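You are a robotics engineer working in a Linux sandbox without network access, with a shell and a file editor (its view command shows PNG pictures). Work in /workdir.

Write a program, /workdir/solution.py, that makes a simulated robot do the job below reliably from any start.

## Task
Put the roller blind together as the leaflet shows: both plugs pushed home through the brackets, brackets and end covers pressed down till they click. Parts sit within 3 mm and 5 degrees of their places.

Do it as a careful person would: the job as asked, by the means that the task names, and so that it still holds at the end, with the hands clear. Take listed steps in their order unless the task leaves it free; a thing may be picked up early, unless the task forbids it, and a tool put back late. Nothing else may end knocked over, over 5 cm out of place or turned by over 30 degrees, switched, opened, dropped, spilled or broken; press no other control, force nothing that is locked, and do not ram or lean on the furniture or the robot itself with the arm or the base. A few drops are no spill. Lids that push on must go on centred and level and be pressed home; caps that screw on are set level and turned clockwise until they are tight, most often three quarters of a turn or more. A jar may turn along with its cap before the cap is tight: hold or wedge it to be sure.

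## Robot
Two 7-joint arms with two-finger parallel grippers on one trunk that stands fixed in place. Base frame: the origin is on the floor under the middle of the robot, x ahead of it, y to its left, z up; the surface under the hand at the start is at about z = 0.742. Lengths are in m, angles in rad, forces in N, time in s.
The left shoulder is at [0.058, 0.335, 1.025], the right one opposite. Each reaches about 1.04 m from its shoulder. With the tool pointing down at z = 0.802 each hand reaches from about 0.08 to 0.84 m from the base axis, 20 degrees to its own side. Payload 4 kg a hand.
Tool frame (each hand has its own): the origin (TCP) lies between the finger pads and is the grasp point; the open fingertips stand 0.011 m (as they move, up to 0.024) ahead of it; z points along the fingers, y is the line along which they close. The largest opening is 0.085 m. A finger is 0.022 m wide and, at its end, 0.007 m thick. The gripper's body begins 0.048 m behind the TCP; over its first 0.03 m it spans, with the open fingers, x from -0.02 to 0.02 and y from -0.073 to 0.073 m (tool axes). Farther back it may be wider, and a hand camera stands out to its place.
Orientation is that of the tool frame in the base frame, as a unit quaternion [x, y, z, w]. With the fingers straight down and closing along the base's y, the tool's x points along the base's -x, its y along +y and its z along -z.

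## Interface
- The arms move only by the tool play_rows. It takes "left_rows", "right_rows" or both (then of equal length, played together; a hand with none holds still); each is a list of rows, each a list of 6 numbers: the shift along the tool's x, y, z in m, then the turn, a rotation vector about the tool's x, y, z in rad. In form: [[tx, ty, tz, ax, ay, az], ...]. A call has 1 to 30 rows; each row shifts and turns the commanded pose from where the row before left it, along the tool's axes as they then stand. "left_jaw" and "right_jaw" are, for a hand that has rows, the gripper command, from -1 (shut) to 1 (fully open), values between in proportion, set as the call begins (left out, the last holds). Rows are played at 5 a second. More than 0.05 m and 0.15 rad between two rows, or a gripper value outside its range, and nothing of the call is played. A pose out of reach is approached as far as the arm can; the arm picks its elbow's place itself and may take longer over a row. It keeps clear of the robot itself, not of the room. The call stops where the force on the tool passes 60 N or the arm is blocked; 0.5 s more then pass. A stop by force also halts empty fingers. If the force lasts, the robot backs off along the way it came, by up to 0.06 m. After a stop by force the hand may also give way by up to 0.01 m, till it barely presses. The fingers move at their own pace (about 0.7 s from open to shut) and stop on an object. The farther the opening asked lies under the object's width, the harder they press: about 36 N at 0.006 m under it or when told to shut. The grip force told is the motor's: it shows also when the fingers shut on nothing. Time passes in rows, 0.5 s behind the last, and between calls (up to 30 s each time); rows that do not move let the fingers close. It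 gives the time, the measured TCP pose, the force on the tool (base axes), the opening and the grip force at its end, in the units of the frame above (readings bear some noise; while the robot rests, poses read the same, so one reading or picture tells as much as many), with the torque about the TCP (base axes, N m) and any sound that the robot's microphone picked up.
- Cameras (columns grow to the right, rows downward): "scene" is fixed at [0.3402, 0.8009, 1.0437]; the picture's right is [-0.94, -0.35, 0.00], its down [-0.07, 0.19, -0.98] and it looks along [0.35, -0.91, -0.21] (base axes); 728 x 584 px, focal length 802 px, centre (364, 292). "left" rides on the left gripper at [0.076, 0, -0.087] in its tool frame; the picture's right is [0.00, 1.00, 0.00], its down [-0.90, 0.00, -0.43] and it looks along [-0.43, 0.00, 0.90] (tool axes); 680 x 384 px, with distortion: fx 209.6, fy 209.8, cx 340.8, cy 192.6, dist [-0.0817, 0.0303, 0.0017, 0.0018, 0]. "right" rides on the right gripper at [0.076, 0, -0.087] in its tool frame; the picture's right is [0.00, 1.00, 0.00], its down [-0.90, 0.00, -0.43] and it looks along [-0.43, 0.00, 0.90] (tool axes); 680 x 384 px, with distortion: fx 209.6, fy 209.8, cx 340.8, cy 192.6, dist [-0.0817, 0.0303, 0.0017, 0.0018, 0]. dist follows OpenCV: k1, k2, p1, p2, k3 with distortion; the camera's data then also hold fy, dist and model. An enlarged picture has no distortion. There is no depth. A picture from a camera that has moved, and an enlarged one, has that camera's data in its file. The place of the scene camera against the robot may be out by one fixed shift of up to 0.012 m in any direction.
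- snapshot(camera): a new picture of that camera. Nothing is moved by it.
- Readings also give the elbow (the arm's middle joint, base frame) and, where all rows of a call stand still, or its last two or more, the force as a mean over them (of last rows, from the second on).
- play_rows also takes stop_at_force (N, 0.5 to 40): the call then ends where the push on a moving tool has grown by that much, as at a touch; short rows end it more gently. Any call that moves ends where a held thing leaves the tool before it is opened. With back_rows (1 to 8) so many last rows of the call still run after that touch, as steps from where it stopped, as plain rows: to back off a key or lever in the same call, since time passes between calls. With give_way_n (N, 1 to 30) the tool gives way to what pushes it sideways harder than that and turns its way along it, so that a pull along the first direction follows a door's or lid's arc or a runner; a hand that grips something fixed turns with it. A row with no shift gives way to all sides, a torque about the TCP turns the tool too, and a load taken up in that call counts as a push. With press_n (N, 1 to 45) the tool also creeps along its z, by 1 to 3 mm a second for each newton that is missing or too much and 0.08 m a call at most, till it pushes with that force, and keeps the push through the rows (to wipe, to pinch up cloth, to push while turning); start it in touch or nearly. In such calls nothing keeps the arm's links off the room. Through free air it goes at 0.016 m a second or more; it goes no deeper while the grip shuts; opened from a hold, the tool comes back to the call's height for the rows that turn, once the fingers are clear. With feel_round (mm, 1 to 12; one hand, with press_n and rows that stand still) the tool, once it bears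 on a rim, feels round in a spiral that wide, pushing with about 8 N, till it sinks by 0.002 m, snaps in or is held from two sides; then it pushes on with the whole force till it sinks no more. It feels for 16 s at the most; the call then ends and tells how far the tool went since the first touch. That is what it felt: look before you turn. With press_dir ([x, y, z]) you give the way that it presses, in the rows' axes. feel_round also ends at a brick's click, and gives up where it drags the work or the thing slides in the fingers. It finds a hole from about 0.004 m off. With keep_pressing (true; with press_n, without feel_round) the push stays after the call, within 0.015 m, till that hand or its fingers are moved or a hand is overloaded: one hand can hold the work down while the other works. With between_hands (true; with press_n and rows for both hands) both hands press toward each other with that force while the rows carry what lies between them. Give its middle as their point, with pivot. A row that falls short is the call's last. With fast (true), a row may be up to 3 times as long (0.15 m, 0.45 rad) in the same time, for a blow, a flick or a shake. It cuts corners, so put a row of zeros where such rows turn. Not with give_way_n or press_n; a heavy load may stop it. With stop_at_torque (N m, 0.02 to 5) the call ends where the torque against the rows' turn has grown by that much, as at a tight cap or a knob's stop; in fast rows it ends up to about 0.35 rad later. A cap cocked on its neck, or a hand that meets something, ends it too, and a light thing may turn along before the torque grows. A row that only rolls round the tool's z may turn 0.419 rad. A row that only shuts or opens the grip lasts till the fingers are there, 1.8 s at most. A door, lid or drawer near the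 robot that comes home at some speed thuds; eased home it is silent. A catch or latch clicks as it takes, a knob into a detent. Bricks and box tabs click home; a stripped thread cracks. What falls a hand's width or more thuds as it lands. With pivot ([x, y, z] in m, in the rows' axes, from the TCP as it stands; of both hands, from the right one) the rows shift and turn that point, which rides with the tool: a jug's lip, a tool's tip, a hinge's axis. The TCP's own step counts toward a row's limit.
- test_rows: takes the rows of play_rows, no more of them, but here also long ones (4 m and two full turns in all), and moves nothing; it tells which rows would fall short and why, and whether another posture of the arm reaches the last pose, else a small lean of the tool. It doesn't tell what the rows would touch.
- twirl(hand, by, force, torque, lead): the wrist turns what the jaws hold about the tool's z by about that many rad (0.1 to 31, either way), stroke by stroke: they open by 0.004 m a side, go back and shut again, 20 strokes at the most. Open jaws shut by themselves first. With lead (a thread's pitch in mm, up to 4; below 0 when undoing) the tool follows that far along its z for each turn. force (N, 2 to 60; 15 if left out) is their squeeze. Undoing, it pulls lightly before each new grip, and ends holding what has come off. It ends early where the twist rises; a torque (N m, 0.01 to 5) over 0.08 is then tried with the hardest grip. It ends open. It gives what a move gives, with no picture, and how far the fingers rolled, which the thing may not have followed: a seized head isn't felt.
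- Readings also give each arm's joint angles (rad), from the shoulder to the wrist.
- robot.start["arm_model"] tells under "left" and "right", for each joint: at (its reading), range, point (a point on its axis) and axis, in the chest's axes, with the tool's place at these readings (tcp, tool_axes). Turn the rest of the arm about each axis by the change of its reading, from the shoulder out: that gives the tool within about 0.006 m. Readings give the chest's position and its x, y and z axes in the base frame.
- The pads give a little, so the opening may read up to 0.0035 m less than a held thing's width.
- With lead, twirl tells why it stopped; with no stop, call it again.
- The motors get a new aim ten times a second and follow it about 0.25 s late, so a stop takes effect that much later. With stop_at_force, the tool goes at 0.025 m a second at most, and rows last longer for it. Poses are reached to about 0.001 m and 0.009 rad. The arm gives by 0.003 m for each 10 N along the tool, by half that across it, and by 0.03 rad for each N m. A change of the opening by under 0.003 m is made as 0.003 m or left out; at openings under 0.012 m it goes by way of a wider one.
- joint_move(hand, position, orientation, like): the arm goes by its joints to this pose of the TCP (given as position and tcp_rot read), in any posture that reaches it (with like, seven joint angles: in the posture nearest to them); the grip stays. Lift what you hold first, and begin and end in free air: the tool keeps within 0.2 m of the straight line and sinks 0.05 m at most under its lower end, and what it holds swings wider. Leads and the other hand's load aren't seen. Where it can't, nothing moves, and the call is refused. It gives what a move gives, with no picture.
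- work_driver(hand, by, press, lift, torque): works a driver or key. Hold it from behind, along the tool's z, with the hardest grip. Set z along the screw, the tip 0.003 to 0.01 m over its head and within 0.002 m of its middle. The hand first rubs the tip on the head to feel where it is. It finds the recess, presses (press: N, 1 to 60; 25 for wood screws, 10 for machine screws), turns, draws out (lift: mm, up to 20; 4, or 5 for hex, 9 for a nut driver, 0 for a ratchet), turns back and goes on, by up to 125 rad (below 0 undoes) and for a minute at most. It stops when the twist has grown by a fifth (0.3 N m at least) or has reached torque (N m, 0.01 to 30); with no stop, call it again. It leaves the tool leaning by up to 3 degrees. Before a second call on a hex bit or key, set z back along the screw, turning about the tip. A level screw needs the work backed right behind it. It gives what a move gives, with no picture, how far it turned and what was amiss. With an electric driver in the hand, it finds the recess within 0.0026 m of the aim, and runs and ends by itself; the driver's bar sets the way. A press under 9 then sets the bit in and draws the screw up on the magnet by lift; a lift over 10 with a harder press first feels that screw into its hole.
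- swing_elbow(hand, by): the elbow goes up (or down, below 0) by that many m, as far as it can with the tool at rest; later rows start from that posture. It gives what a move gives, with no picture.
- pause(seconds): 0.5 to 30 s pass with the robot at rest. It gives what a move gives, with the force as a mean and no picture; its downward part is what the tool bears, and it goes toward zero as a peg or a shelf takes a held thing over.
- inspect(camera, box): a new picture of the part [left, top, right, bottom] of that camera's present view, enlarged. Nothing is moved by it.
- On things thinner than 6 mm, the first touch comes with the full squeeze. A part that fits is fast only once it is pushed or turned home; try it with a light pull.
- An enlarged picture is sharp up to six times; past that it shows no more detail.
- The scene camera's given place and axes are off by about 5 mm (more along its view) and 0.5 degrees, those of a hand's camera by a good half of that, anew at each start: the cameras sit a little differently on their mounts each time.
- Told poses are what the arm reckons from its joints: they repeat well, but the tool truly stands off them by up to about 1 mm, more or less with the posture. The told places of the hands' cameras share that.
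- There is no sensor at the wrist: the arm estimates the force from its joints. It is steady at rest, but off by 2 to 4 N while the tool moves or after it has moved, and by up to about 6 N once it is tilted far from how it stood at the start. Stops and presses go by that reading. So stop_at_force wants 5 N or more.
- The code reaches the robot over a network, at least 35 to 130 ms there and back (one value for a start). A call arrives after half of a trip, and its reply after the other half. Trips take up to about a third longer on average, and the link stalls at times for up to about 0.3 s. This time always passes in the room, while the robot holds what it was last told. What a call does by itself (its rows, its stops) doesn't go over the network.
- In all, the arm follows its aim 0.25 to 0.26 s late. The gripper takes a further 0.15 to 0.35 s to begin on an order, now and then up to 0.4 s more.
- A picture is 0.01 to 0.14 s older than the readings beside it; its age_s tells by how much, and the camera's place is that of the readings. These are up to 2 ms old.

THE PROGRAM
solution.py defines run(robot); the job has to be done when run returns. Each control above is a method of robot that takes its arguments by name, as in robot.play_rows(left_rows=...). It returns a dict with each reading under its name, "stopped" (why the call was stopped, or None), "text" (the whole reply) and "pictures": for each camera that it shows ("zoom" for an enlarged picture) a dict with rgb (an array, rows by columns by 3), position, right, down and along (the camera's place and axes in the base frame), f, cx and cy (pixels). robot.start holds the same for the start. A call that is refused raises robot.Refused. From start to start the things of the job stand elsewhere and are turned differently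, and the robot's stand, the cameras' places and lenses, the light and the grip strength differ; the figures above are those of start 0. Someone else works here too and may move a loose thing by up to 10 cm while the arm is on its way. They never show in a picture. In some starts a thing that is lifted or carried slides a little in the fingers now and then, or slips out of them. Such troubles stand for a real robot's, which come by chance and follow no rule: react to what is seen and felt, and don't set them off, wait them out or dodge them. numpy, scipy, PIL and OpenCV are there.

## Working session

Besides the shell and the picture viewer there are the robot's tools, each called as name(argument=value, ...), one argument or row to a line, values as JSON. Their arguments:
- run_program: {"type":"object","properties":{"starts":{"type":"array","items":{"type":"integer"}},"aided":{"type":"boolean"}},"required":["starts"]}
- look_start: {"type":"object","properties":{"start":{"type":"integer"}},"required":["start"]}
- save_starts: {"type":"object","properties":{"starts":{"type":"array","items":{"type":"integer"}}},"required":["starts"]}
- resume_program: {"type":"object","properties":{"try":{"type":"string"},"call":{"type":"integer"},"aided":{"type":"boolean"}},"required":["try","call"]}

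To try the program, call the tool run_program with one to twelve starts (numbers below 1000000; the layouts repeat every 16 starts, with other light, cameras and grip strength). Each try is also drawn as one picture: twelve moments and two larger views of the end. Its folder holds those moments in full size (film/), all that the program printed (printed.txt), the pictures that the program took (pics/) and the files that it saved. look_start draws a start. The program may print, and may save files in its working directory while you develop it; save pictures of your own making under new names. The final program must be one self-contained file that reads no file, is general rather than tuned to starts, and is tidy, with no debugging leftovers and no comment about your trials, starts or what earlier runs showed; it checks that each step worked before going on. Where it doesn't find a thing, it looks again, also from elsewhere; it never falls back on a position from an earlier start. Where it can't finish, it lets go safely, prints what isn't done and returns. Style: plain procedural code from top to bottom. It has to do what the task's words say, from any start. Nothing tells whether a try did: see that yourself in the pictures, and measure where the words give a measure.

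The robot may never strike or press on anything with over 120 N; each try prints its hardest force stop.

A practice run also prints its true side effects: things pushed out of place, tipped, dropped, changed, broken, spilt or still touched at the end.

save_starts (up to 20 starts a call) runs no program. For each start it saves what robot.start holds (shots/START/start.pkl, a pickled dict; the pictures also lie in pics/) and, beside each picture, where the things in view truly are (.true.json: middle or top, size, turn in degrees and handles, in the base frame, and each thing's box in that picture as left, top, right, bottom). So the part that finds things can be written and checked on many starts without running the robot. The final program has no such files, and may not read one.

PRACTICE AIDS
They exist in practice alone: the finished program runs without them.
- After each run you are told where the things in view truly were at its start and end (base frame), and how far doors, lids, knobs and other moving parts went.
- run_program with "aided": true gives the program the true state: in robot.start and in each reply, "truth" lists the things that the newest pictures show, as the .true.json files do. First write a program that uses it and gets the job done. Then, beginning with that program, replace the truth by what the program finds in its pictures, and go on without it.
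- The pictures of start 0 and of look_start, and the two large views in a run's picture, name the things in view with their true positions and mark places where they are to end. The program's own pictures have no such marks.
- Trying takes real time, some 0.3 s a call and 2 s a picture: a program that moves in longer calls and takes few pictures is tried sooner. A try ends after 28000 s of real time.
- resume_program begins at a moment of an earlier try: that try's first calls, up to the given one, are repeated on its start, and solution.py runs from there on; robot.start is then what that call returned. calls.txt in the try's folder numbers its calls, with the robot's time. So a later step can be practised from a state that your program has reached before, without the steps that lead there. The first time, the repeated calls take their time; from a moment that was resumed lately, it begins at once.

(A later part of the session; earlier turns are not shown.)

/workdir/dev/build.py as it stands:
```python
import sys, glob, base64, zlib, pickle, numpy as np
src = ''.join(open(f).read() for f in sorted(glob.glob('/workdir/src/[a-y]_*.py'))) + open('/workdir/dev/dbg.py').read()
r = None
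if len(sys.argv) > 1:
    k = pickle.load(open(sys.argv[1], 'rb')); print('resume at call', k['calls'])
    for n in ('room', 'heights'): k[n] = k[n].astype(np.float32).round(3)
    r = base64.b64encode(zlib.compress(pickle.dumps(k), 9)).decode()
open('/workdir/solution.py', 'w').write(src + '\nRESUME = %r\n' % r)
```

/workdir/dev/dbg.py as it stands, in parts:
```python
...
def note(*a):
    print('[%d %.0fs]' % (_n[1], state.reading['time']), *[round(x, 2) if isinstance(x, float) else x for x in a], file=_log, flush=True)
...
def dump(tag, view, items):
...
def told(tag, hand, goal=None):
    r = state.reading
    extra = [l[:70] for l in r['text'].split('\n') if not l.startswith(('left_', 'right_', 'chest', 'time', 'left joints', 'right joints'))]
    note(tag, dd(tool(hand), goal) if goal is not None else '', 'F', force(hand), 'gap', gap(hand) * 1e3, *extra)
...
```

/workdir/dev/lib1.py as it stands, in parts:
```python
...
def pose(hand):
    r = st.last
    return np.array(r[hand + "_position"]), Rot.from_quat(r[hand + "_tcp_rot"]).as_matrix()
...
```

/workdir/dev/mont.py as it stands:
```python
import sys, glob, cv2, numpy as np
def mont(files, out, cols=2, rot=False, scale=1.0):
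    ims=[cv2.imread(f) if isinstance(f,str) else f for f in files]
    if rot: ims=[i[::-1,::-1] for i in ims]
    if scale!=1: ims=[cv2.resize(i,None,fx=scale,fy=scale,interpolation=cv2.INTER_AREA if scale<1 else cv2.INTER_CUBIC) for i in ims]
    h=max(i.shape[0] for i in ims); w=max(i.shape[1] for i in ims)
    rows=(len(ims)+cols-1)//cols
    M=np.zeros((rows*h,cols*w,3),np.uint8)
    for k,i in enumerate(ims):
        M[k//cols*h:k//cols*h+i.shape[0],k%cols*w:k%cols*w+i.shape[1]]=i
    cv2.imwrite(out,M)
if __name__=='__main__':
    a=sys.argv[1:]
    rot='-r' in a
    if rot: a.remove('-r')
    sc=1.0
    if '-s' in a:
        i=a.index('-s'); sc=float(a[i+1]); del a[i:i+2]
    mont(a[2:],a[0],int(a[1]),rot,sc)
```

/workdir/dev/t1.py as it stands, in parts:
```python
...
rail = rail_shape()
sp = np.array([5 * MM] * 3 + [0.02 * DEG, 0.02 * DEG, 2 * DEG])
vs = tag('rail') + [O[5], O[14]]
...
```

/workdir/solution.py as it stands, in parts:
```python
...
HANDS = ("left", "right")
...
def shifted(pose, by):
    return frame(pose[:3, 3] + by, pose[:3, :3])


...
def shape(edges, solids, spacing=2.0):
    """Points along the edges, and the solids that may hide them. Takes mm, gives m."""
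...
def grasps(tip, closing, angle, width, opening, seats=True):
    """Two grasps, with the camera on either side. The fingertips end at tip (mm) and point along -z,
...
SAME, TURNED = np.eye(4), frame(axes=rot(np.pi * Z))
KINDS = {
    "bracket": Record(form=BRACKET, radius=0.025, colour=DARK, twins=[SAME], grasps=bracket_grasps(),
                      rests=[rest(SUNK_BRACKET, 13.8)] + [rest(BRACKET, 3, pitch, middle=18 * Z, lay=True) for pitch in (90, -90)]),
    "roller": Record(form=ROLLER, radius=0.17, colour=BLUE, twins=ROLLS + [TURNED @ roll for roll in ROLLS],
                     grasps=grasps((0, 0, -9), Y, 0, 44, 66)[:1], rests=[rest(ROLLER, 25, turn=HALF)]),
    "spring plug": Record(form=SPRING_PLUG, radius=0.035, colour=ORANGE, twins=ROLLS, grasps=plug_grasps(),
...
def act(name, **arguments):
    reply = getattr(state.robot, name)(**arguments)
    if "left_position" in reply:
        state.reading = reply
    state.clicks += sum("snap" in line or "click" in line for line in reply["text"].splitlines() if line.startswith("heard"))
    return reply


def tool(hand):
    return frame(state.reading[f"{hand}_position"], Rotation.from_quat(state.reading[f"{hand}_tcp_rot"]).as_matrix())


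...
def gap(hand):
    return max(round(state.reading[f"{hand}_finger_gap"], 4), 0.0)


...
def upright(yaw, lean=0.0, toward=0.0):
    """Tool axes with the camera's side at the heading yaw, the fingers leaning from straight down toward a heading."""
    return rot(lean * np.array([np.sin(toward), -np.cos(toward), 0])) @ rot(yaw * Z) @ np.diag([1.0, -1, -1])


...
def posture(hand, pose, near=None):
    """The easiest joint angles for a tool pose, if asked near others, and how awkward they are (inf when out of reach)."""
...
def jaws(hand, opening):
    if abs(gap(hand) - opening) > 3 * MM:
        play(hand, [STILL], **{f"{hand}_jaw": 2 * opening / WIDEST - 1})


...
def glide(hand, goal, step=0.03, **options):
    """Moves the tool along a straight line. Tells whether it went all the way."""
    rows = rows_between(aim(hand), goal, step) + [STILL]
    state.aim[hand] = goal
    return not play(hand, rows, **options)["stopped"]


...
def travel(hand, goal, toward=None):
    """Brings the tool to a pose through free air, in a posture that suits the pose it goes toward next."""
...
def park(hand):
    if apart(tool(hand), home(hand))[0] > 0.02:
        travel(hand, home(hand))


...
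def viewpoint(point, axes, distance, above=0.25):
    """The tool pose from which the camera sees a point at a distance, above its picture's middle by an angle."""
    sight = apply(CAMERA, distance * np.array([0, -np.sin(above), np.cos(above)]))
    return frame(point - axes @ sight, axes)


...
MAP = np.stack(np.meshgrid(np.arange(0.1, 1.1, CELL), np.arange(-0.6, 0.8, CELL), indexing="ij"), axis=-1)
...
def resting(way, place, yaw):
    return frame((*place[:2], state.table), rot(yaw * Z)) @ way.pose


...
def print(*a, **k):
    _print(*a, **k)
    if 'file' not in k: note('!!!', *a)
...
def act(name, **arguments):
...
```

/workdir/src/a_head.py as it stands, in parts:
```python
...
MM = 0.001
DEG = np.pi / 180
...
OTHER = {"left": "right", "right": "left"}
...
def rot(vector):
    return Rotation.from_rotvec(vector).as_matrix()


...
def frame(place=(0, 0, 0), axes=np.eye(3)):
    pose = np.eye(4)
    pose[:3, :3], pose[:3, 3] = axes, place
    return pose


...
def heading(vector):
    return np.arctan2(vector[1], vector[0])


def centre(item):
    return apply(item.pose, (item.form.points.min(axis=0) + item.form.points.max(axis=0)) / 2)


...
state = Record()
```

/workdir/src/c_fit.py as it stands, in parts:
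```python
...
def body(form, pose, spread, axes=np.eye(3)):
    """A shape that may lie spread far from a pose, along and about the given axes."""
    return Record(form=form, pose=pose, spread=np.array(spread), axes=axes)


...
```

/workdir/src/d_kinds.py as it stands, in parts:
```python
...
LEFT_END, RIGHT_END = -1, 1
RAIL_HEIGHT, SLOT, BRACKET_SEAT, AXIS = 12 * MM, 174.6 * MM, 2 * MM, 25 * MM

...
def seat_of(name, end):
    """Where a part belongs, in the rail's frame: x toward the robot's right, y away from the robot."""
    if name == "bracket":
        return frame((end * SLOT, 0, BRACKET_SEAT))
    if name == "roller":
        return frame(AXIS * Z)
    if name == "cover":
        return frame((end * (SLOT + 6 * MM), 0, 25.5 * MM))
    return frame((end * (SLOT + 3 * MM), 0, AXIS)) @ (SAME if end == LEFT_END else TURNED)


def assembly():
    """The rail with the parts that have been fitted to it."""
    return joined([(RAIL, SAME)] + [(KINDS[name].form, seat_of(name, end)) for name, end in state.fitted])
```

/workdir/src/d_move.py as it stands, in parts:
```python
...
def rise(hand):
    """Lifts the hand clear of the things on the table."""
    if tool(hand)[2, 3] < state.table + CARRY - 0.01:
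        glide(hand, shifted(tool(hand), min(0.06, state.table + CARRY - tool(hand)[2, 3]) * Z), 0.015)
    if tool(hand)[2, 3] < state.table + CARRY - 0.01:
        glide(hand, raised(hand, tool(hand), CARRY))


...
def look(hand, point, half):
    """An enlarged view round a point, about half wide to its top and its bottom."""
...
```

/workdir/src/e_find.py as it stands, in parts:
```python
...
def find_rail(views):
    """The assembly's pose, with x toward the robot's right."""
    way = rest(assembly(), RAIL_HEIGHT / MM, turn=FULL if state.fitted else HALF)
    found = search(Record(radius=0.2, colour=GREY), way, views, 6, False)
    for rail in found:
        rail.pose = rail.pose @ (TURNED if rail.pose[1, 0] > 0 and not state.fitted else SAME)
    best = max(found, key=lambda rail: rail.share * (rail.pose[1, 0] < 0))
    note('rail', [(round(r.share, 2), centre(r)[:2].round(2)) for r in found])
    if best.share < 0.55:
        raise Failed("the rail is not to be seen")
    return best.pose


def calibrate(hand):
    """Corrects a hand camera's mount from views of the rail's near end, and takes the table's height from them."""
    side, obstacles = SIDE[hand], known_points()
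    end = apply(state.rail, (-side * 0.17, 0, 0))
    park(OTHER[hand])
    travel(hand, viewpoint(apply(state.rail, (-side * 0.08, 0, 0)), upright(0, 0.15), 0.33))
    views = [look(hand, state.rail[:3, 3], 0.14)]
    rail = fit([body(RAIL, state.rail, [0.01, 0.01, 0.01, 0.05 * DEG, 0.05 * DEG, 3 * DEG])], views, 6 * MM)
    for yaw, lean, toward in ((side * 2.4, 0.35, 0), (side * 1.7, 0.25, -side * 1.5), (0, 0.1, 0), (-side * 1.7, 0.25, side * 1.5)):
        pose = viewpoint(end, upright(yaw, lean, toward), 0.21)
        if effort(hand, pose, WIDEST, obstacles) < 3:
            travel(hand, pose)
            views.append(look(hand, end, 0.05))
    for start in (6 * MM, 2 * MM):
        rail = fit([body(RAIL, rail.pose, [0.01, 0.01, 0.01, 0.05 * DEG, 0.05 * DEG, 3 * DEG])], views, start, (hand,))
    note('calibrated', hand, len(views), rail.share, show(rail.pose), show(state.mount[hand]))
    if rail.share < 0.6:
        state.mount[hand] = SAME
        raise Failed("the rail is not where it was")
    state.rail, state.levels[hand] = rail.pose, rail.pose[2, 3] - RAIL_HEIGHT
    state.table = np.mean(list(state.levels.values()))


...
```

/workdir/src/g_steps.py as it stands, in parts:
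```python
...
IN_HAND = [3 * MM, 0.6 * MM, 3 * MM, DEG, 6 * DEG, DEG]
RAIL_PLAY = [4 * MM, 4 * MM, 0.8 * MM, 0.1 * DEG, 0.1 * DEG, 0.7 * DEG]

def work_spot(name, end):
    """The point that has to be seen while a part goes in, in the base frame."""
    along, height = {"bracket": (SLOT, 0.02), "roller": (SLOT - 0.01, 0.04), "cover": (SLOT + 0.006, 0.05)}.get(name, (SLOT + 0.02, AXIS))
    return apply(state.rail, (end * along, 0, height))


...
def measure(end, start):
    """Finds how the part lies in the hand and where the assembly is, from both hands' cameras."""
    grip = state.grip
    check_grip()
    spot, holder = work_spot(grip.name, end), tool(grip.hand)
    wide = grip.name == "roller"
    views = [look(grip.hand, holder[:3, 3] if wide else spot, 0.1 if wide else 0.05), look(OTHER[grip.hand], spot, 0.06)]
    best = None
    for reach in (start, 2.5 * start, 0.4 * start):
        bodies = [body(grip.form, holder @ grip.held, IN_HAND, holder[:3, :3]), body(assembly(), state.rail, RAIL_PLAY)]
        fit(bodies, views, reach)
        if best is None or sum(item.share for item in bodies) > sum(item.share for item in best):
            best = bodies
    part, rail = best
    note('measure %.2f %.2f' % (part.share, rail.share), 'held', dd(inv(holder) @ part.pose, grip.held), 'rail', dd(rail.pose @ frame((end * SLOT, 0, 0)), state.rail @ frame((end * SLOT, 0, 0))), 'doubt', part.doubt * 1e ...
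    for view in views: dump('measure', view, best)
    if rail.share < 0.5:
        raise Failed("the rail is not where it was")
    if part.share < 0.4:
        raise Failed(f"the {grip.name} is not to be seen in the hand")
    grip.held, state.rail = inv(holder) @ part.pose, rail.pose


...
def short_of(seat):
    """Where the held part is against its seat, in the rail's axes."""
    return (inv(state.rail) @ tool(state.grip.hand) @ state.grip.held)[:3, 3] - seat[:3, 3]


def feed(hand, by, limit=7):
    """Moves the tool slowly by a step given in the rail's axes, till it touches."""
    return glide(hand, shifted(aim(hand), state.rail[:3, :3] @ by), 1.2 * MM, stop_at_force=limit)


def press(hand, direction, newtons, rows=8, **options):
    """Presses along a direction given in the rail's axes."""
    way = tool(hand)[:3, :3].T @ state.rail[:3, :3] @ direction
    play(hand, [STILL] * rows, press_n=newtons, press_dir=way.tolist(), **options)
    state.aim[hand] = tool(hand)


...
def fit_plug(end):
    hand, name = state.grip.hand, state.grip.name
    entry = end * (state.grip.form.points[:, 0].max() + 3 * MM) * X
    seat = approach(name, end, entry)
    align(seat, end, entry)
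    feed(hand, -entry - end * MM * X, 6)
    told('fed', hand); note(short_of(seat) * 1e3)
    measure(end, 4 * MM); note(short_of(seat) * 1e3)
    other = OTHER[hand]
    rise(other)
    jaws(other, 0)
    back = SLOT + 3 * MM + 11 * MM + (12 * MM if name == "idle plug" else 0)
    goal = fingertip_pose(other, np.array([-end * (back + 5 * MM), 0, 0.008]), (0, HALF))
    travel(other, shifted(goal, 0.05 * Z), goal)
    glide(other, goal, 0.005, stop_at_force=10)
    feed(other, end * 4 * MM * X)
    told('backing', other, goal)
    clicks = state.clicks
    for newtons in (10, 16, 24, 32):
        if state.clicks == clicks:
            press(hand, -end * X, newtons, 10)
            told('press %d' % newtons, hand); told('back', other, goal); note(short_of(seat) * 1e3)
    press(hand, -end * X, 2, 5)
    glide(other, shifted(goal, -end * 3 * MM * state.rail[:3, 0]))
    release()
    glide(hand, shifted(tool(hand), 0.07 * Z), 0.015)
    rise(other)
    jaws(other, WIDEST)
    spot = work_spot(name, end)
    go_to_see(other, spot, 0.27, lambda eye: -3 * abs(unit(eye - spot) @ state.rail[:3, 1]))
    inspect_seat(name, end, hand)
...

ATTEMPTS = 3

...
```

```bash
cd /workdir && cut -c1-230 runs/013_start1/log.txt
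```

```text
[12 31s] rail [(0.8, array([0.54, 0.14])), (0.62, array([0.54, 0.17])), (0.6, array([0.53, 0.08])), (0.5, array([0.82, 0.09])), (0.55, array([0.55, 0.23])), (0.48, array([ 0.15, -0.36]))]
[24 65s] calibrated left 5 0.9 [539.2 135.  760.7] [-95.9  -0.2   1.1] [-0.1  0.9 -0.4] [-0.2 -0.1  0.2]
[40 118s] calibrated right 5 0.93 [539.9 135.4 760.2] [-96.  -0.   1.] [2.9 3.5 0.1] [-0.   0.2  0.1]
[40 118s] bracket [(0.79, 0.57, 0, array([0.64, 0.18])), (0.67, 0.37, 0, array([0.64, 0.23])), (0.49, 0.17, 1, array([ 0.56, -0.4 ]))]
[40 118s] roller [(0.9, 0.74, 0, array([0.38, 0.1 ])), (0.69, 0.38, 0, array([0.38, 0.06])), (0.51, 0.17, 0, array([0.55, 0.15]))]
[40 118s] spring plug [(0.78, 0.58, 0, array([0.56, 0.41]))]
[40 118s] idle plug [(0.81, 0.62, 0, array([ 0.49, -0.11])), (0.5, 0.15, 0, array([ 0.48, -0.31]))]
[40 118s] cover [(0.94, 0.83, 0, array([0.64, 0.01])), (0.9, 0.69, 0, array([ 0.57, -0.2 ])), (0.67, 0.29, 2, array([ 0.47, -0.38])), (0.51, 0.16, 1, array([ 0.24, -0.12]))]
[43 157s] refind bracket left 0.82 [-0.2  0.1 -0.2][ 0.2 -0.6 -0.8] true[ 0.1 -0.6  4.7]
[43 157s] plan bracket right 14 cost 0.20 pick 0.13 None
[48 173s] refind bracket right 0.86 [-0.5 -0.3 -0.1][-0.1 -0.  -0.5] true[-0.4 -0.9  4.7]
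[50 177s] down [-1.1 -0.8  0.1][ 0.  -0.1  0.2] F [ 1.5  2.5 -1.9] gap 62.3
[51 179s] grip [-0.3 -0.6  0.4][ 0.  -0.1  0.2] F [ 0.1  2.2 -2. ] gap 43.2
[60 192s] measure 0.80 0.87 held [-2.6 -0.1  2.7][-0.3 -1.1 -0.1] rail [-1.7 -0.6 -0.4][-0.   0.1  0.2] doubt [0.14 0.07 0.38 2.24 4.92 4.04]
[67 198s] measure 0.81 0.90 held [-0.2  0.1  0.1][ 0.  -0.1  0.1] rail [ 0.1 -0.1 -0.2][-0.  0.  0.] doubt [0.13 0.08 0.42 2.29 4.84 4.  ]
[72 205s] fed  F [0.7 2.1 1.2] gap 43.2
[72 205s] [ 0.21 -0.22  0.51]
[73 207s] press 10  F [-2.8 -0.8 10. ] gap 43.2
[73 207s] [-0.79  0.44  0.17]
[74 210s]   * play_rows heard: snap
[74 210s] press 16  F [-3.6 -2.6 15.8] gap 43.7 heard: snap
[74 210s] [-1.61  1.6  -1.22]
[79 214s] seated 0.82 0.92 [-0.3  0.1 -0.5][-0.6  0.4  0.1] clicks 1
[79 214s] CHECKPOINT ('bracket', -1)
[83 226s] refind bracket left 0.81 [-0.5  0.8 -0.2][ 0.2 -0.6  0. ] true[ 0.1 -0.2  4.4]
[83 226s] plan bracket left 10 cost 0.30 pick 0.15 None
[87 233s] refind bracket left 0.92 [-0.2  0.   0.4][0.7 0.3 0.5] true[ 0.  -0.5  4.8]
[89 237s] down [ 0.2  0.2 -0.1][-0.3 -0.2  0.1] F [-0.7 -0.5  0.4] gap 62.3
[90 239s] grip [ 0.3 -0.1  0.1][ 0.1 -0.2  0. ] F [-1.6 -0.5 -0.4] gap 43.7
[98 254s] measure 0.71 0.90 held [-1.  -0.4  0.1][0.8 0.4 0.7] rail [0.5 0.2 0.2][ 0.  0. -0.] doubt [0.1  0.28 0.09 4.34 4.25 6.5 ]
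[105 259s] measure 0.81 0.90 held [-0.1 -0.   0.3][ 0.2 -1.4 -0.1] rail [0.2 0.4 0.1][ 0.  0. -0.] doubt [0.09 0.24 0.07 4.7  3.87 5.95]
[112 265s] measure 0.79 0.91 held [-0.1 -0.1  0.2][0.1 0.6 0.4] rail [-0.2 -0.6 -0.1][ 0.  0. -0.] doubt [0.1  0.26 0.07 4.16 4.25 6.  ]
[117 272s] fed  F [-2.   0.9  4.3] gap 43.7
[117 272s] [-0.35  0.03  0.09]
[118 274s]   * play_rows heard: snap
[118 274s] press 10  F [-3.8  1.9 10.5] gap 43.7 heard: snap
[118 274s] [-0.14  0.55 -1.05]
[123 278s] seated 0.87 0.93 [-0.   0.1 -0.7][-0.5  0.1  0.8] clicks 2
[123 278s] CHECKPOINT ('bracket', 1)
[127 293s] refind roller left 0.98 [ 0.7 -7.1  2.1][ 0.3 -0.1  0.1] true[ 0.4 -7.7  3.4]
[127 293s] plan roller right 0 cost 0.03 pick 0.01 None
[132 311s] refind roller right 0.99 [-1.3  0.8 -2.2][ 0.1  0.  -0.2] true[-0.9 -6.9  1.2]
[134 315s] down [-0.1 -0.1 -0.6][-0.2 -0.1  0.1] F [-1.5  1.2  0. ] gap 66.5
[135 317s] grip [0.9 0.1 0.5][-0.2 -0.1  0.1] F [-1.9  0.7 -1.2] gap 43.7
[143 333s] measure 0.87 0.85 held [4.2 0.1 0.2][ 0.  -0.6 -0. ] rail [-0.1 -2.2 -0.5][ 0.1 -0.   0.1] doubt [ 0.18  1.37  0.33  3.12 17.03  1.89]
[147 336s] measure 0.89 0.85 held [ 1.1 -0.1 -0.5][ 0.  -0.1 -0. ] rail [ 0.8  0.5 -0.5][ 0.1 -0.   0.2] doubt [ 0.19  1.32  0.33  2.98 17.26  1.93]
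[154 341s] measure 0.89 0.85 held [ 0.3 -0.4  0.3][ 0.1 -0.1  0.1] rail [ 0.3  0.2 -0.3][ 0.1 -0.   0.1] doubt [ 0.17  1.32  0.32  2.95 17.24  1.8 ]
[158 344s] measure 0.89 0.85 held [0.3 0.2 0.2][-0.1  0.1  0. ] rail [ 0.3 -0.1 -0.3][ 0.1 -0.   0. ] doubt [ 0.18  1.33  0.32  3.02 17.26  2.  ]
[164 357s] fed  F [-1.1 -0.9 -1.2] gap 43.7 stopped in row 6 (right hand): the force on the tool changed by as muc
[164 357s] [-0.16 -0.99  2.33]
[168 360s] seated 0.92 0.84 [ 0.7  0.4 -2.7][-4.5  0.1 -0. ] clicks 2
[168 360s] CHECKPOINT ('roller', 0)
[172 373s] refind spring plug left 0.84 [-0.9 -0.6  0.8][-0.2  0.1  0.4] true[-0.8 -0.1 -1.7]
[172 373s] plan spring plug left 0 cost 0.13 pick 0.04 None
[176 379s] refind spring plug left 0.87 [ 0.2 -0.3  0.3][ 0.1  0.2 -0. ] true[-0.6 -0.4 -1.4]
[178 383s] down [ 0.2  0.1 -0.3][-0.1 -0.   0. ] F [0.1 0.2 0.9] gap 56.4
[179 385s] grip [-0.   0.2  0.2][-0.1 -0.   0. ] F [ 0.8 -0.6  1.1] gap 38.0
[181 388s]   * play_rows stopped in row 5 (left hand): the held thing left the tool; the commanded pose is now the measured one
[182 389s] !!! spring plug: the spring plug slipped out of the fingers
[194 416s] rail [(0.71, array([0.54, 0.14])), (0.7, array([0.54, 0.14])), (0.55, array([0.55, 0.18])), (0.55, array([0.54, 0.08])), (0.55, array([0.55, 0.18])), (0.52, array([0.55, 0.24]))]
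[194 416s] bracket []
[194 416s] roller []
[194 416s] spring plug [(0.79, 0.59, 0, array([0.6 , 0.42])), (0.56, 0.18, 0, array([ 0.39, -0.37])), (0.52, 0.16, 1, array([ 0.39, -0.32])), (0.51, 0.15, 1, array([ 0.4 , -0.29]))]
[194 416s] idle plug [(0.85, 0.69, 0, array([ 0.49, -0.11]))]
[194 416s] cover [(0.94, 0.83, 0, array([0.64, 0.01])), (0.92, 0.76, 0, array([ 0.57, -0.2 ])), (0.75, 0.21, 2, array([ 0.49, -0.34]))]
[198 450s] refind spring plug left 0.87 [-0.7 -0.9  0.7][-0.1  0.4  0.2] true[-0.8 -0.6 -1.4]
[198 450s] plan spring plug left 0 cost 0.12 pick 0.02 None
[202 455s] refind spring plug left 0.88 [0.1 0.4 0.1][0.3 0.1 0. ] true[-0.7 -0.2 -1.3]
[204 460s] down [ 0.4  0.2 -0.3][-0.2  0.2 -0. ] F [-1.2 -1.3  1.2] gap 56.4
[205 461s] grip [ 0.5 -0.2  0. ][0.  0.1 0. ] F [ 0.  -0.6  1.2] gap 38.9
[208 466s]   * play_rows stopped in row 2 (left hand): the held thing left the tool; the commanded pose is now the measured one
[208 466s] !!! spring plug: the spring plug slipped out of the fingers
[220 498s] rail [(0.74, array([0.54, 0.14])), (0.73, array([0.54, 0.14])), (0.62, array([0.16, 0.18])), (0.55, array([0.54, 0.09])), (0.51, array([0.53, 0.06])), (0.55, array([0.54, 0.17]))]
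[220 498s] bracket []
[220 498s] roller []
[220 498s] spring plug [(0.75, 0.53, 0, array([0.64, 0.43]))]
[220 498s] idle plug [(0.81, 0.62, 0, array([ 0.5 , -0.11])), (0.54, 0.2, 0, array([ 0.21, -0.12]))]
[220 498s] cover [(0.93, 0.83, 0, array([0.64, 0.01])), (0.91, 0.74, 0, array([ 0.57, -0.2 ])), (0.61, 0.23, 1, array([ 0.27, -0.27])), (0.61, 0.21, 3, array([ 0.47, -0.33]))]
[223 533s] refind spring plug left 0.91 [-1.4  0.1 -0. ][-0.5  0.3  0.5] true[-1.1 -0.4 -1.2]
[223 533s] plan spring plug left 1 cost 0.13 pick 0.03 None
[227 538s] refind spring plug left 0.89 [0.5 0.3 0.4][ 0.   0.1 -0.1] true[-0.6 -0.1 -0.8]
[229 542s] down [-0.1  0.6 -0.7][-0.1 -0.   0.2] F [-1.1 -0.9  0.9] gap 55.9
[230 544s] grip [-0.1  0.6 -0.3][-0.1 -0.   0.2] F [-1.2 -0.7  0.5] gap 38.9
[239 568s] measure 0.82 0.70 held [ 0.1 -0.2 -0.6][ 0.1 -0.1  0.7] rail [-0.   0.7  0.5][ 0.1 -0.1  0.2] doubt [ 0.1   0.07  0.27  3.97 17.15  2.82]
[246 574s] measure 0.80 0.72 held [-0.2 -0.   0. ][ 0.1 -0.2  0.2] rail [ 0.1 -0.   0.4][-0. -0. -0.] doubt [ 0.09  0.08  0.19  4.27 17.09  2.64]
[252 590s] fed  F [ 0.   1.1 -1.9] gap 38.9
[252 590s] [1.95 1.33 0.22]
[254 590s] measure 0.86 0.40 held [0.2 0.1 0.9][0.  1.5 0.1] rail [-1.5  3.1 -0.5][-0.   0.   0.1] doubt [ 0.2   0.52  0.52 24.09 17.32 14.4 ]
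[254 590s] !!! spring plug: the rail is not where it was
[254 590s] !!! the spring plug is not fitted
[256 593s]   * play_rows heard: thud
[257 593s] REFUSED joint_move it found no way there; nothing moved
[259 595s] REFUSED joint_move it found no way there; nothing moved
[260 595s] REFUSED joint_move it found no way there; nothing moved
[262 596s] REFUSED joint_move it found no way there; nothing moved
[263 596s] REFUSED joint_move it found no way there; nothing moved
```

View /workdir/runs/013_start1/film.png

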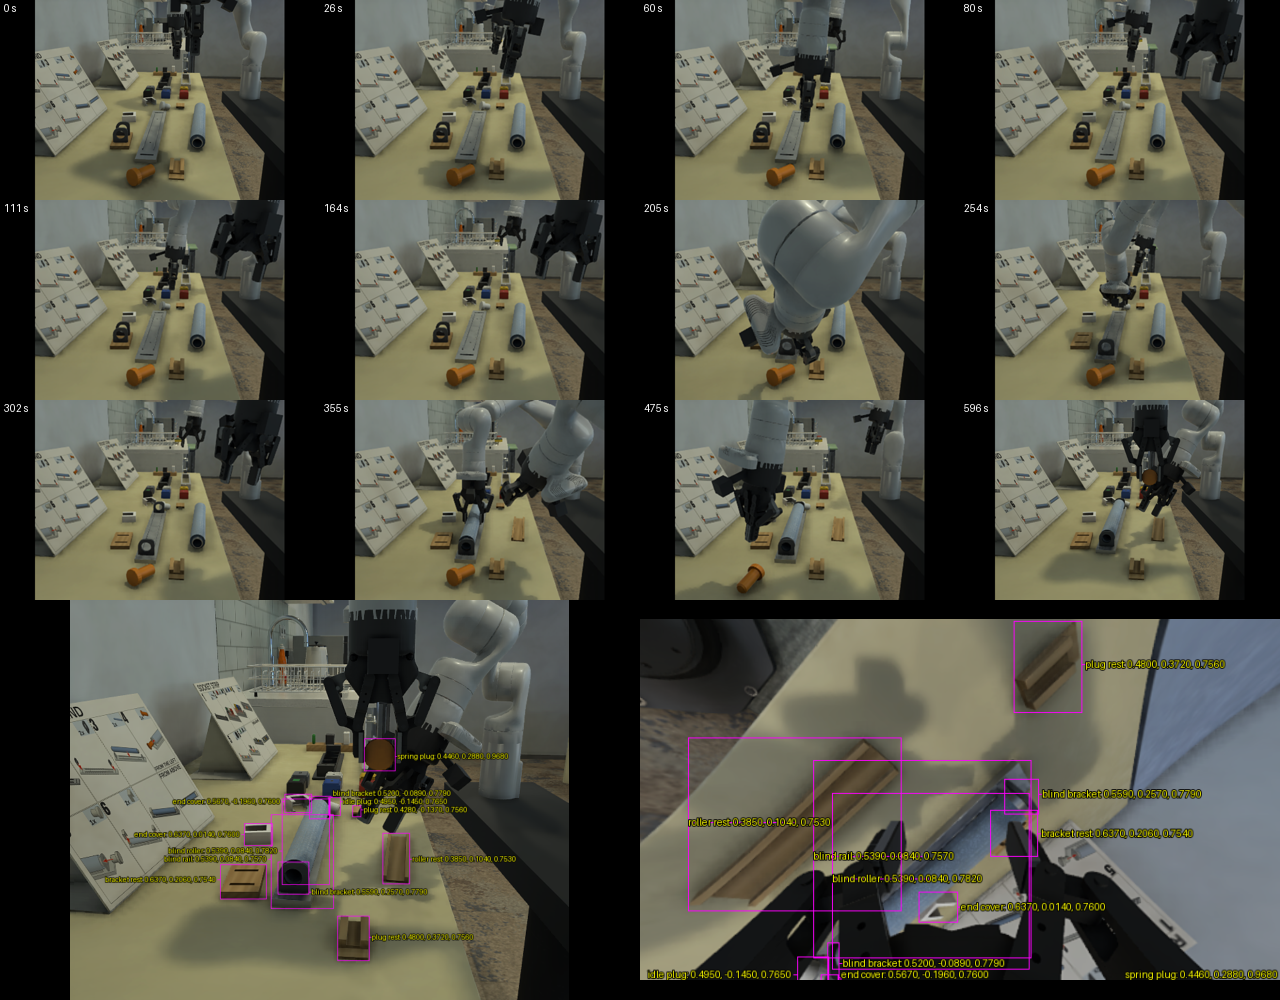

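```bash
cd /workdir && ls runs/013_start1/dbg* | tail -32 | tr '\n' ' ' | sed 's#runs/013_start1/##g'; python3 dev/mont.py dev/m.png 2 $(ls runs/013_start1/dbg*measure* | tail -8)
```

```text
dbg_011_c098_measure.jpg dbg_012_c098_measure.jpg dbg_013_c105_measure.jpg dbg_014_c105_measure.jpg dbg_015_c112_measure.jpg dbg_016_c112_measure.jpg dbg_017_c123_seated.jpg dbg_018_c123_seated.jpg dbg_019_c127_refind.jpg dbg_020_c132_refind.jpg dbg_021_c143_measure.jpg dbg_022_c143_measure.jpg dbg_023_c147_measure.jpg dbg_024_c147_measure.jpg dbg_025_c154_measure.jpg dbg_026_c154_measure.jpg dbg_027_c158_measure.jpg dbg_028_c158_measure.jpg dbg_029_c168_seated.jpg dbg_030_c168_seated.jpg dbg_031_c172_refind.jpg dbg_032_c176_refind.jpg dbg_033_c198_refind.jpg dbg_034_c202_refind.jpg dbg_035_c223_refind.jpg dbg_036_c227_refind.jpg dbg_037_c239_measure.jpg dbg_038_c239_measure.jpg dbg_039_c246_measure.jpg dbg_040_c246_measure.jpg dbg_041_c254_measure.jpg dbg_042_c254_measure.jpg 
```

View /workdir/dev/m.png

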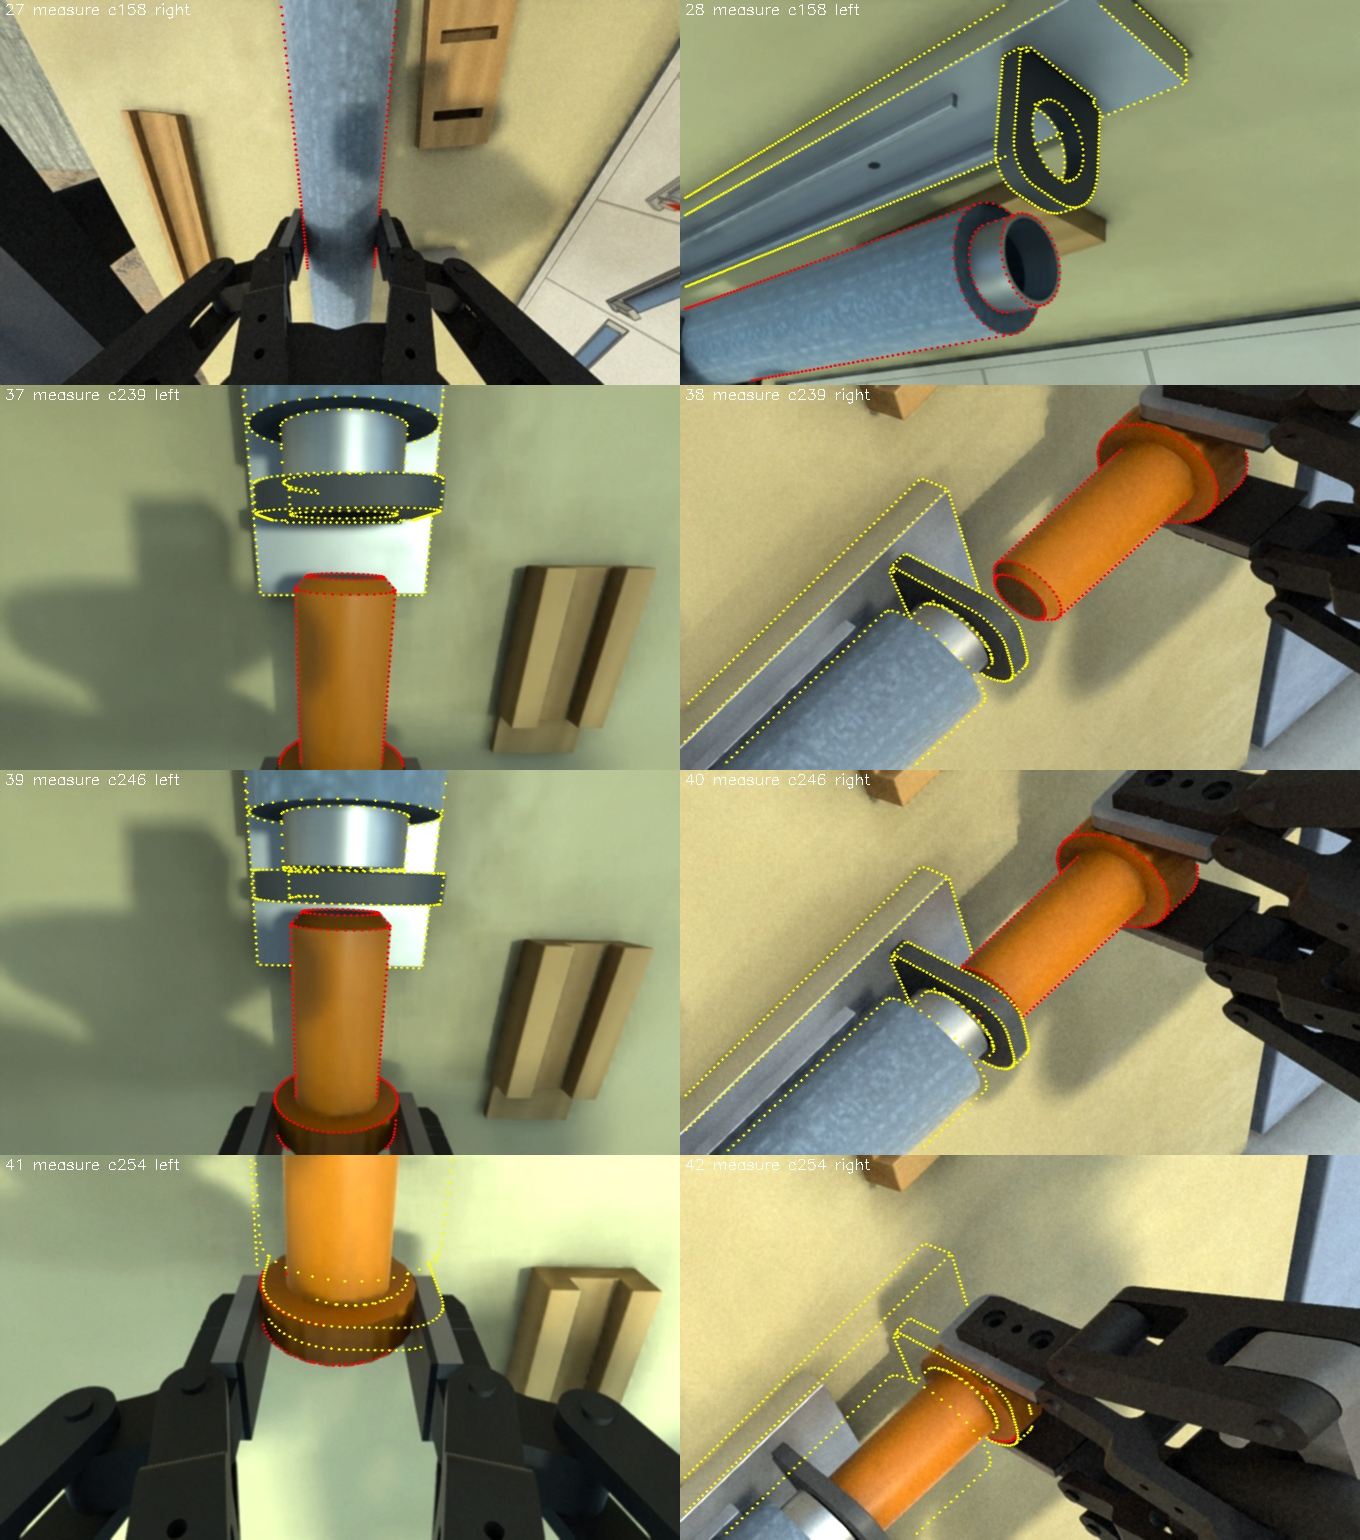

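```bash
cd /workdir && python3 - <<'E'
p='/workdir/src/a_head.py'; s=open(p).read()
s=s.replace('''def centre(item):''','''def level(pose):
    return frame(pose[:3, 3], rot(heading(pose[:3, 0]) * Z))


def centre(item):''')
open(p,'w').write(s)
p='/workdir/src/e_find.py'; s=open(p).read()
s=s.replace("    return best.pose\n","    return level(best.pose)\n").replace("0.05 * DEG, 0.05 * DEG","0.02 * DEG, 0.02 * DEG").replace("state.levels[hand] = rail.pose, rail","state.levels[hand] = level(rail.pose), rail")
open(p,'w').write(s)
p='/workdir/src/d_kinds.py'; s=open(p).read()
s=s.replace("174.6 * MM, 2 * MM, 25 * MM","174.6 * MM, 1.5 * MM, 24.5 * MM").replace("return frame(AXIS * Z)","return frame(22.3 * MM * Z)")
open(p,'w').write(s)
p='/workdir/src/g_steps.py'; s=open(p).read()
s=s.replace("0.1 * DEG, 0.1 * DEG, 0.7 * DEG]","0.02 * DEG, 0.02 * DEG, 0.7 * DEG]").replace("body(assembly(), state.rail, RAIL_PLAY)","body(assembly(), level(state.rail), RAIL_PLAY)")
a=s.index("    feed(hand, -entry - end * MM * X, 6)"); b=s.index("    other = OTHER[hand]\n    rise(other)")
s=s[:a]+"    feed(hand, -end * 8 * MM * X, 6)\n    told('fed', hand); note(short_of(seat) * 1e3)\n"+s[b:]
s=s.replace("""    for newtons in (10, 16, 24, 32):
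        if state.clicks == clicks:
            press(hand, -end * X, newtons, 10)
            told('press %d' % newtons, hand); told('back', other, goal); note(short_of(seat) * 1e3)
""","""    for newtons in (4, 8, 12, 16, 20, 24, 32):
        if state.clicks == clicks:
            press(hand, -end * X, newtons, 12)
            told('press %d' % newtons, hand); told('back', other, goal); note(short_of(seat) * 1e3)
            dump('push', look(hand, work_spot(name, end), 0.06), [])
""")
s=s.replace("ATTEMPTS = 3","ATTEMPTS = 5")
open(p,'w').write(s)
E
python3 dev/build.py runs/013_start1/state_3.pkl; python3 dev/mont.py dev/m.png 2 -s 0.7 runs/013_start1/dbg_0{19,20,03,04,11,12}_*
```

```text
resume at call 168
```

resume_program(
  try="013_start1",
  call=168,
  aided=true,
)

```text
start 1: the program ran to its end; ended at 647 s after 78 calls; force stops 0; side effects: none; picture: runs/014_start1/film.png
truly, at the start (base frame, m): blind rail middle [0.539, 0.136, 0.757], turned -96.0 degrees; blind roller middle [0.384, 0.105, 0.776], turned -100.0 degrees; spring plug middle [0.563, 0.407, 0.765], turned -131.0 degrees; idle plug middle [0.496, -0.106, 0.765], turned 17.0 degrees; blind bracket middle [0.638, 0.232, 0.779], turned -91.0 degrees; blind bracket middle [0.637, 0.182, 0.779], turned -91.0 degrees; end cover middle [0.637, 0.014, 0.76], turned 104.0 degrees; end cover middle [0.567, -0.196, 0.76], turned -149.0 degrees; plug rest middle [0.428, -0.137, 0.756], turned 84.0 degrees; plug rest middle [0.48, 0.372, 0.756], turned 84.0 degrees; backup power module middle [0.397, -0.297, 0.766], turned -96.0 degrees; data module middle [0.486, -0.306, 0.766], turned -96.0 degrees; switch module middle [0.576, -0.315, 0.766], turned -96.0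 degrees; bracket rest middle [0.638, 0.207, 0.754], turned -91.0 degrees; network module middle [0.389, -0.376, 0.766], turned -96.0 degrees; power module middle [0.478, -0.386, 0.766], turned -96.0 degrees
truly, at the end (base frame, m): blind rail middle [0.54, 0.136, 0.757], turned -96.0 degrees; blind roller middle [0.54, 0.135, 0.782], turned -96.0 degrees; spring plug middle [0.615, 0.454, 0.781], turned -82.0 degrees; idle plug middle [0.496, -0.106, 0.765], turned 17.0 degrees; blind bracket middle [0.558, 0.31, 0.779], turned -95.0 degrees; blind bracket middle [0.523, -0.038, 0.779], turned -95.0 degrees; end cover middle [0.637, 0.014, 0.76], turned 104.0 degrees; end cover middle [0.567, -0.196, 0.76], turned -149.0 degrees; network module middle [0.389, -0.376, 0.766], turned -96.0 degrees; power module middle [0.478, -0.386, 0.766], turned -96.0 degrees; backup power module middle [0.397, -0.297, 0.766], turned -96.0 degrees; plug rest middle [0.48, 0.372, 0.756], turned 84.0 degrees; data module middle [0.486, -0.306, 0.766], turned -96.0 degrees; socket strip cover middle [0.353, -0.629, 0.765], turned -96.0 degrees; screen module middle [0.568, -0.395, 0.766], turned -96.0 degrees; switch module middle [0.576, -0.315, 0.766], turned -96.0 degrees
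spring plug: the spring plug slipped out of the fingers
spring plug: the spring plug slipped out of the fingers
spring plug: no spring plug is to be seen
spring plug: no spring plug is to be seen
spring plug: no spring plug is to be seen
the spring plug is not fitted
```

View /workdir/dev/m.png

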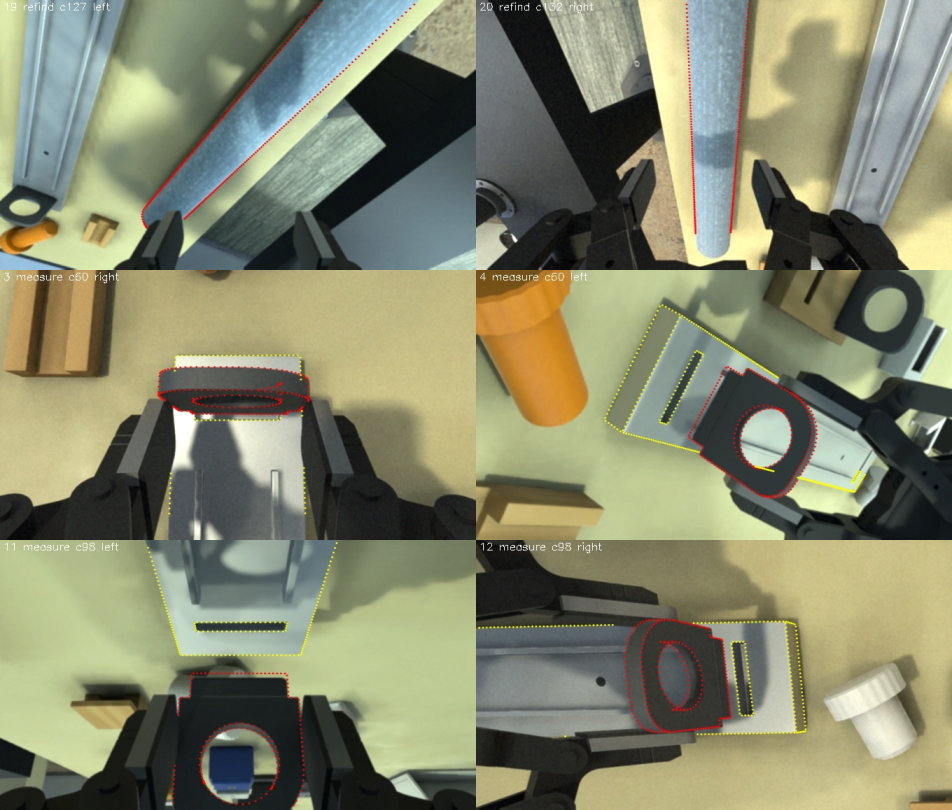

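```bash
cd /workdir && cut -c1-250 runs/014_start1/log.txt | grep -v "bracket \[\|roller \[\|cover \[\|idle plug \[\| rail \["; cp solution.py /tmp/keep.py; python3 dev/build.py; cat >> solution.py <<'E'
def run(robot):
    vars(state).update(robot=robot, reading=robot.start, lens=robot.start["pictures"], mount={hand: SAME for hand in HANDS},
                       table=0.742, levels={}, table_colour={}, heights=np.zeros(MAP.shape[:2]), rail=None, found={},
                       fitted=[], grip=None, clicks=0, surveys=0)
    state.aim = {hand: tool(hand) for hand in HANDS}
    T = robot.start['truth']
    state.table = [t for t in T if t['name'] == 'blind rail'][0]['centre'][2] - 0.009
    kind = KINDS['spring plug']; hand = 'left'
    t = [t for t in T if t['name'] == 'spring plug'][0]
    park('right')
    for k, (x, z) in enumerate([(-12.5, -7), (-6, -14), (-12.5, -14), (-12.5, -7), (-6, -14), (-12.5, -14)]):
        jaws(hand, 0.058)
        travel(hand, viewpoint(np.array(t['centre']), upright(-2.0), 0.25))
        t = [t for t in act('snapshot', camera=hand)['truth'] if t['name'] == 'spring plug'][0]
        if t['centre'][2] - state.table > 0.025: print('standing'); break
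        pose = resting(kind.rests[0], t['centre'], t['yaw'] * DEG) @ frame([-0.0015, 0, 0])
        goal = min((pose @ g.pose for g in grasps((x, 0, z), Y, 0, 39.1, 56)), key=lambda p: posture(hand, p)[1])
        travel(hand, shifted(goal, 0.05 * Z), goal); glide(hand, goal, 0.005, stop_at_force=10); jaws(hand, 0); g0 = gap(hand)
        ok = glide(hand, shifted(goal, 0.02 * Z), 0.005) and glide(hand, shifted(goal, 0.12 * Z), 0.015)
        if ok: ok = glide(hand, shifted(goal, 0.12 * Z + 0.1 * Y), 0.02) and glide(hand, shifted(goal, 0.12 * Z), 0.02)
        print((x, z), g0, gap(hand), ok, state.reading['left_grip_force'], round(tool(hand)[2, 3] - goal[2, 3], 3))
        if ok: glide(hand, shifted(goal, 0.02 * Z), 0.02); glide(hand, goal, 0.003, stop_at_force=6)
        jaws(hand, 0.058); rise(hand)
E
```

```text
[172 373s] refind spring plug left 0.85 [-1.1 -0.7  0.8][-0.1  0.   0.4] true[-1.  -0.2 -1.7]
[172 373s] plan spring plug left 0 cost 0.14 pick 0.04 None
[176 379s] refind spring plug left 0.88 [0.3 0.  0.4][ 0.   0.3 -0. ] true[-0.7 -0.2 -1.2]
[178 383s] down [-0.2  0.2 -0.3][-0.1  0.1 -0.1] F [-0.6 -0.3  1.3] gap 56.4
[179 385s] grip [-0.1  0.3  0.1][-0.1  0.1 -0.1] F [-0.7  0.   1.4] gap 38.9
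[181 388s]   * play_rows stopped in row 5 (left hand): the held thing left the tool; the commanded pose is now the measured one
[182 389s] !!! spring plug: the spring plug slipped out of the fingers
[194 417s] spring plug [(0.78, 0.59, 0, array([0.58, 0.43])), (0.54, 0.18, 0, array([ 0.39, -0.33]))]
[198 454s] refind spring plug left 0.89 [-0.7 -0.7  0.6][-0.2  0.2 -0.2] true[-0.7 -0.7 -1.5]
[198 454s] plan spring plug left 0 cost 0.11 pick 0.02 None
[202 459s] refind spring plug left 0.90 [-0.1 -0.6  0.3][0.1 0.1 0.1] true[-0.8 -1.2 -1.2]
[204 463s] down [-1.   0.4 -0.6][-0.1 -0.2 -0.2] F [-1.  -0.5  1.7] gap 56.4
[205 465s] grip [-0.3  0.3 -0.3][-0.1 -0.2 -0.2] F [-1.5 -0.5  0.8] gap 38.9
[208 470s]   * play_rows stopped in row 2 (left hand): the held thing left the tool; the commanded pose is now the measured one
[208 470s] !!! spring plug: the spring plug slipped out of the fingers
[220 500s] spring plug []
[220 500s] !!! spring plug: no spring plug is to be seen
[232 552s] spring plug []
[232 552s] !!! spring plug: no spring plug is to be seen
[244 605s] spring plug []
[244 605s] !!! spring plug: no spring plug is to be seen
[244 605s] !!! the spring plug is not fitted
```

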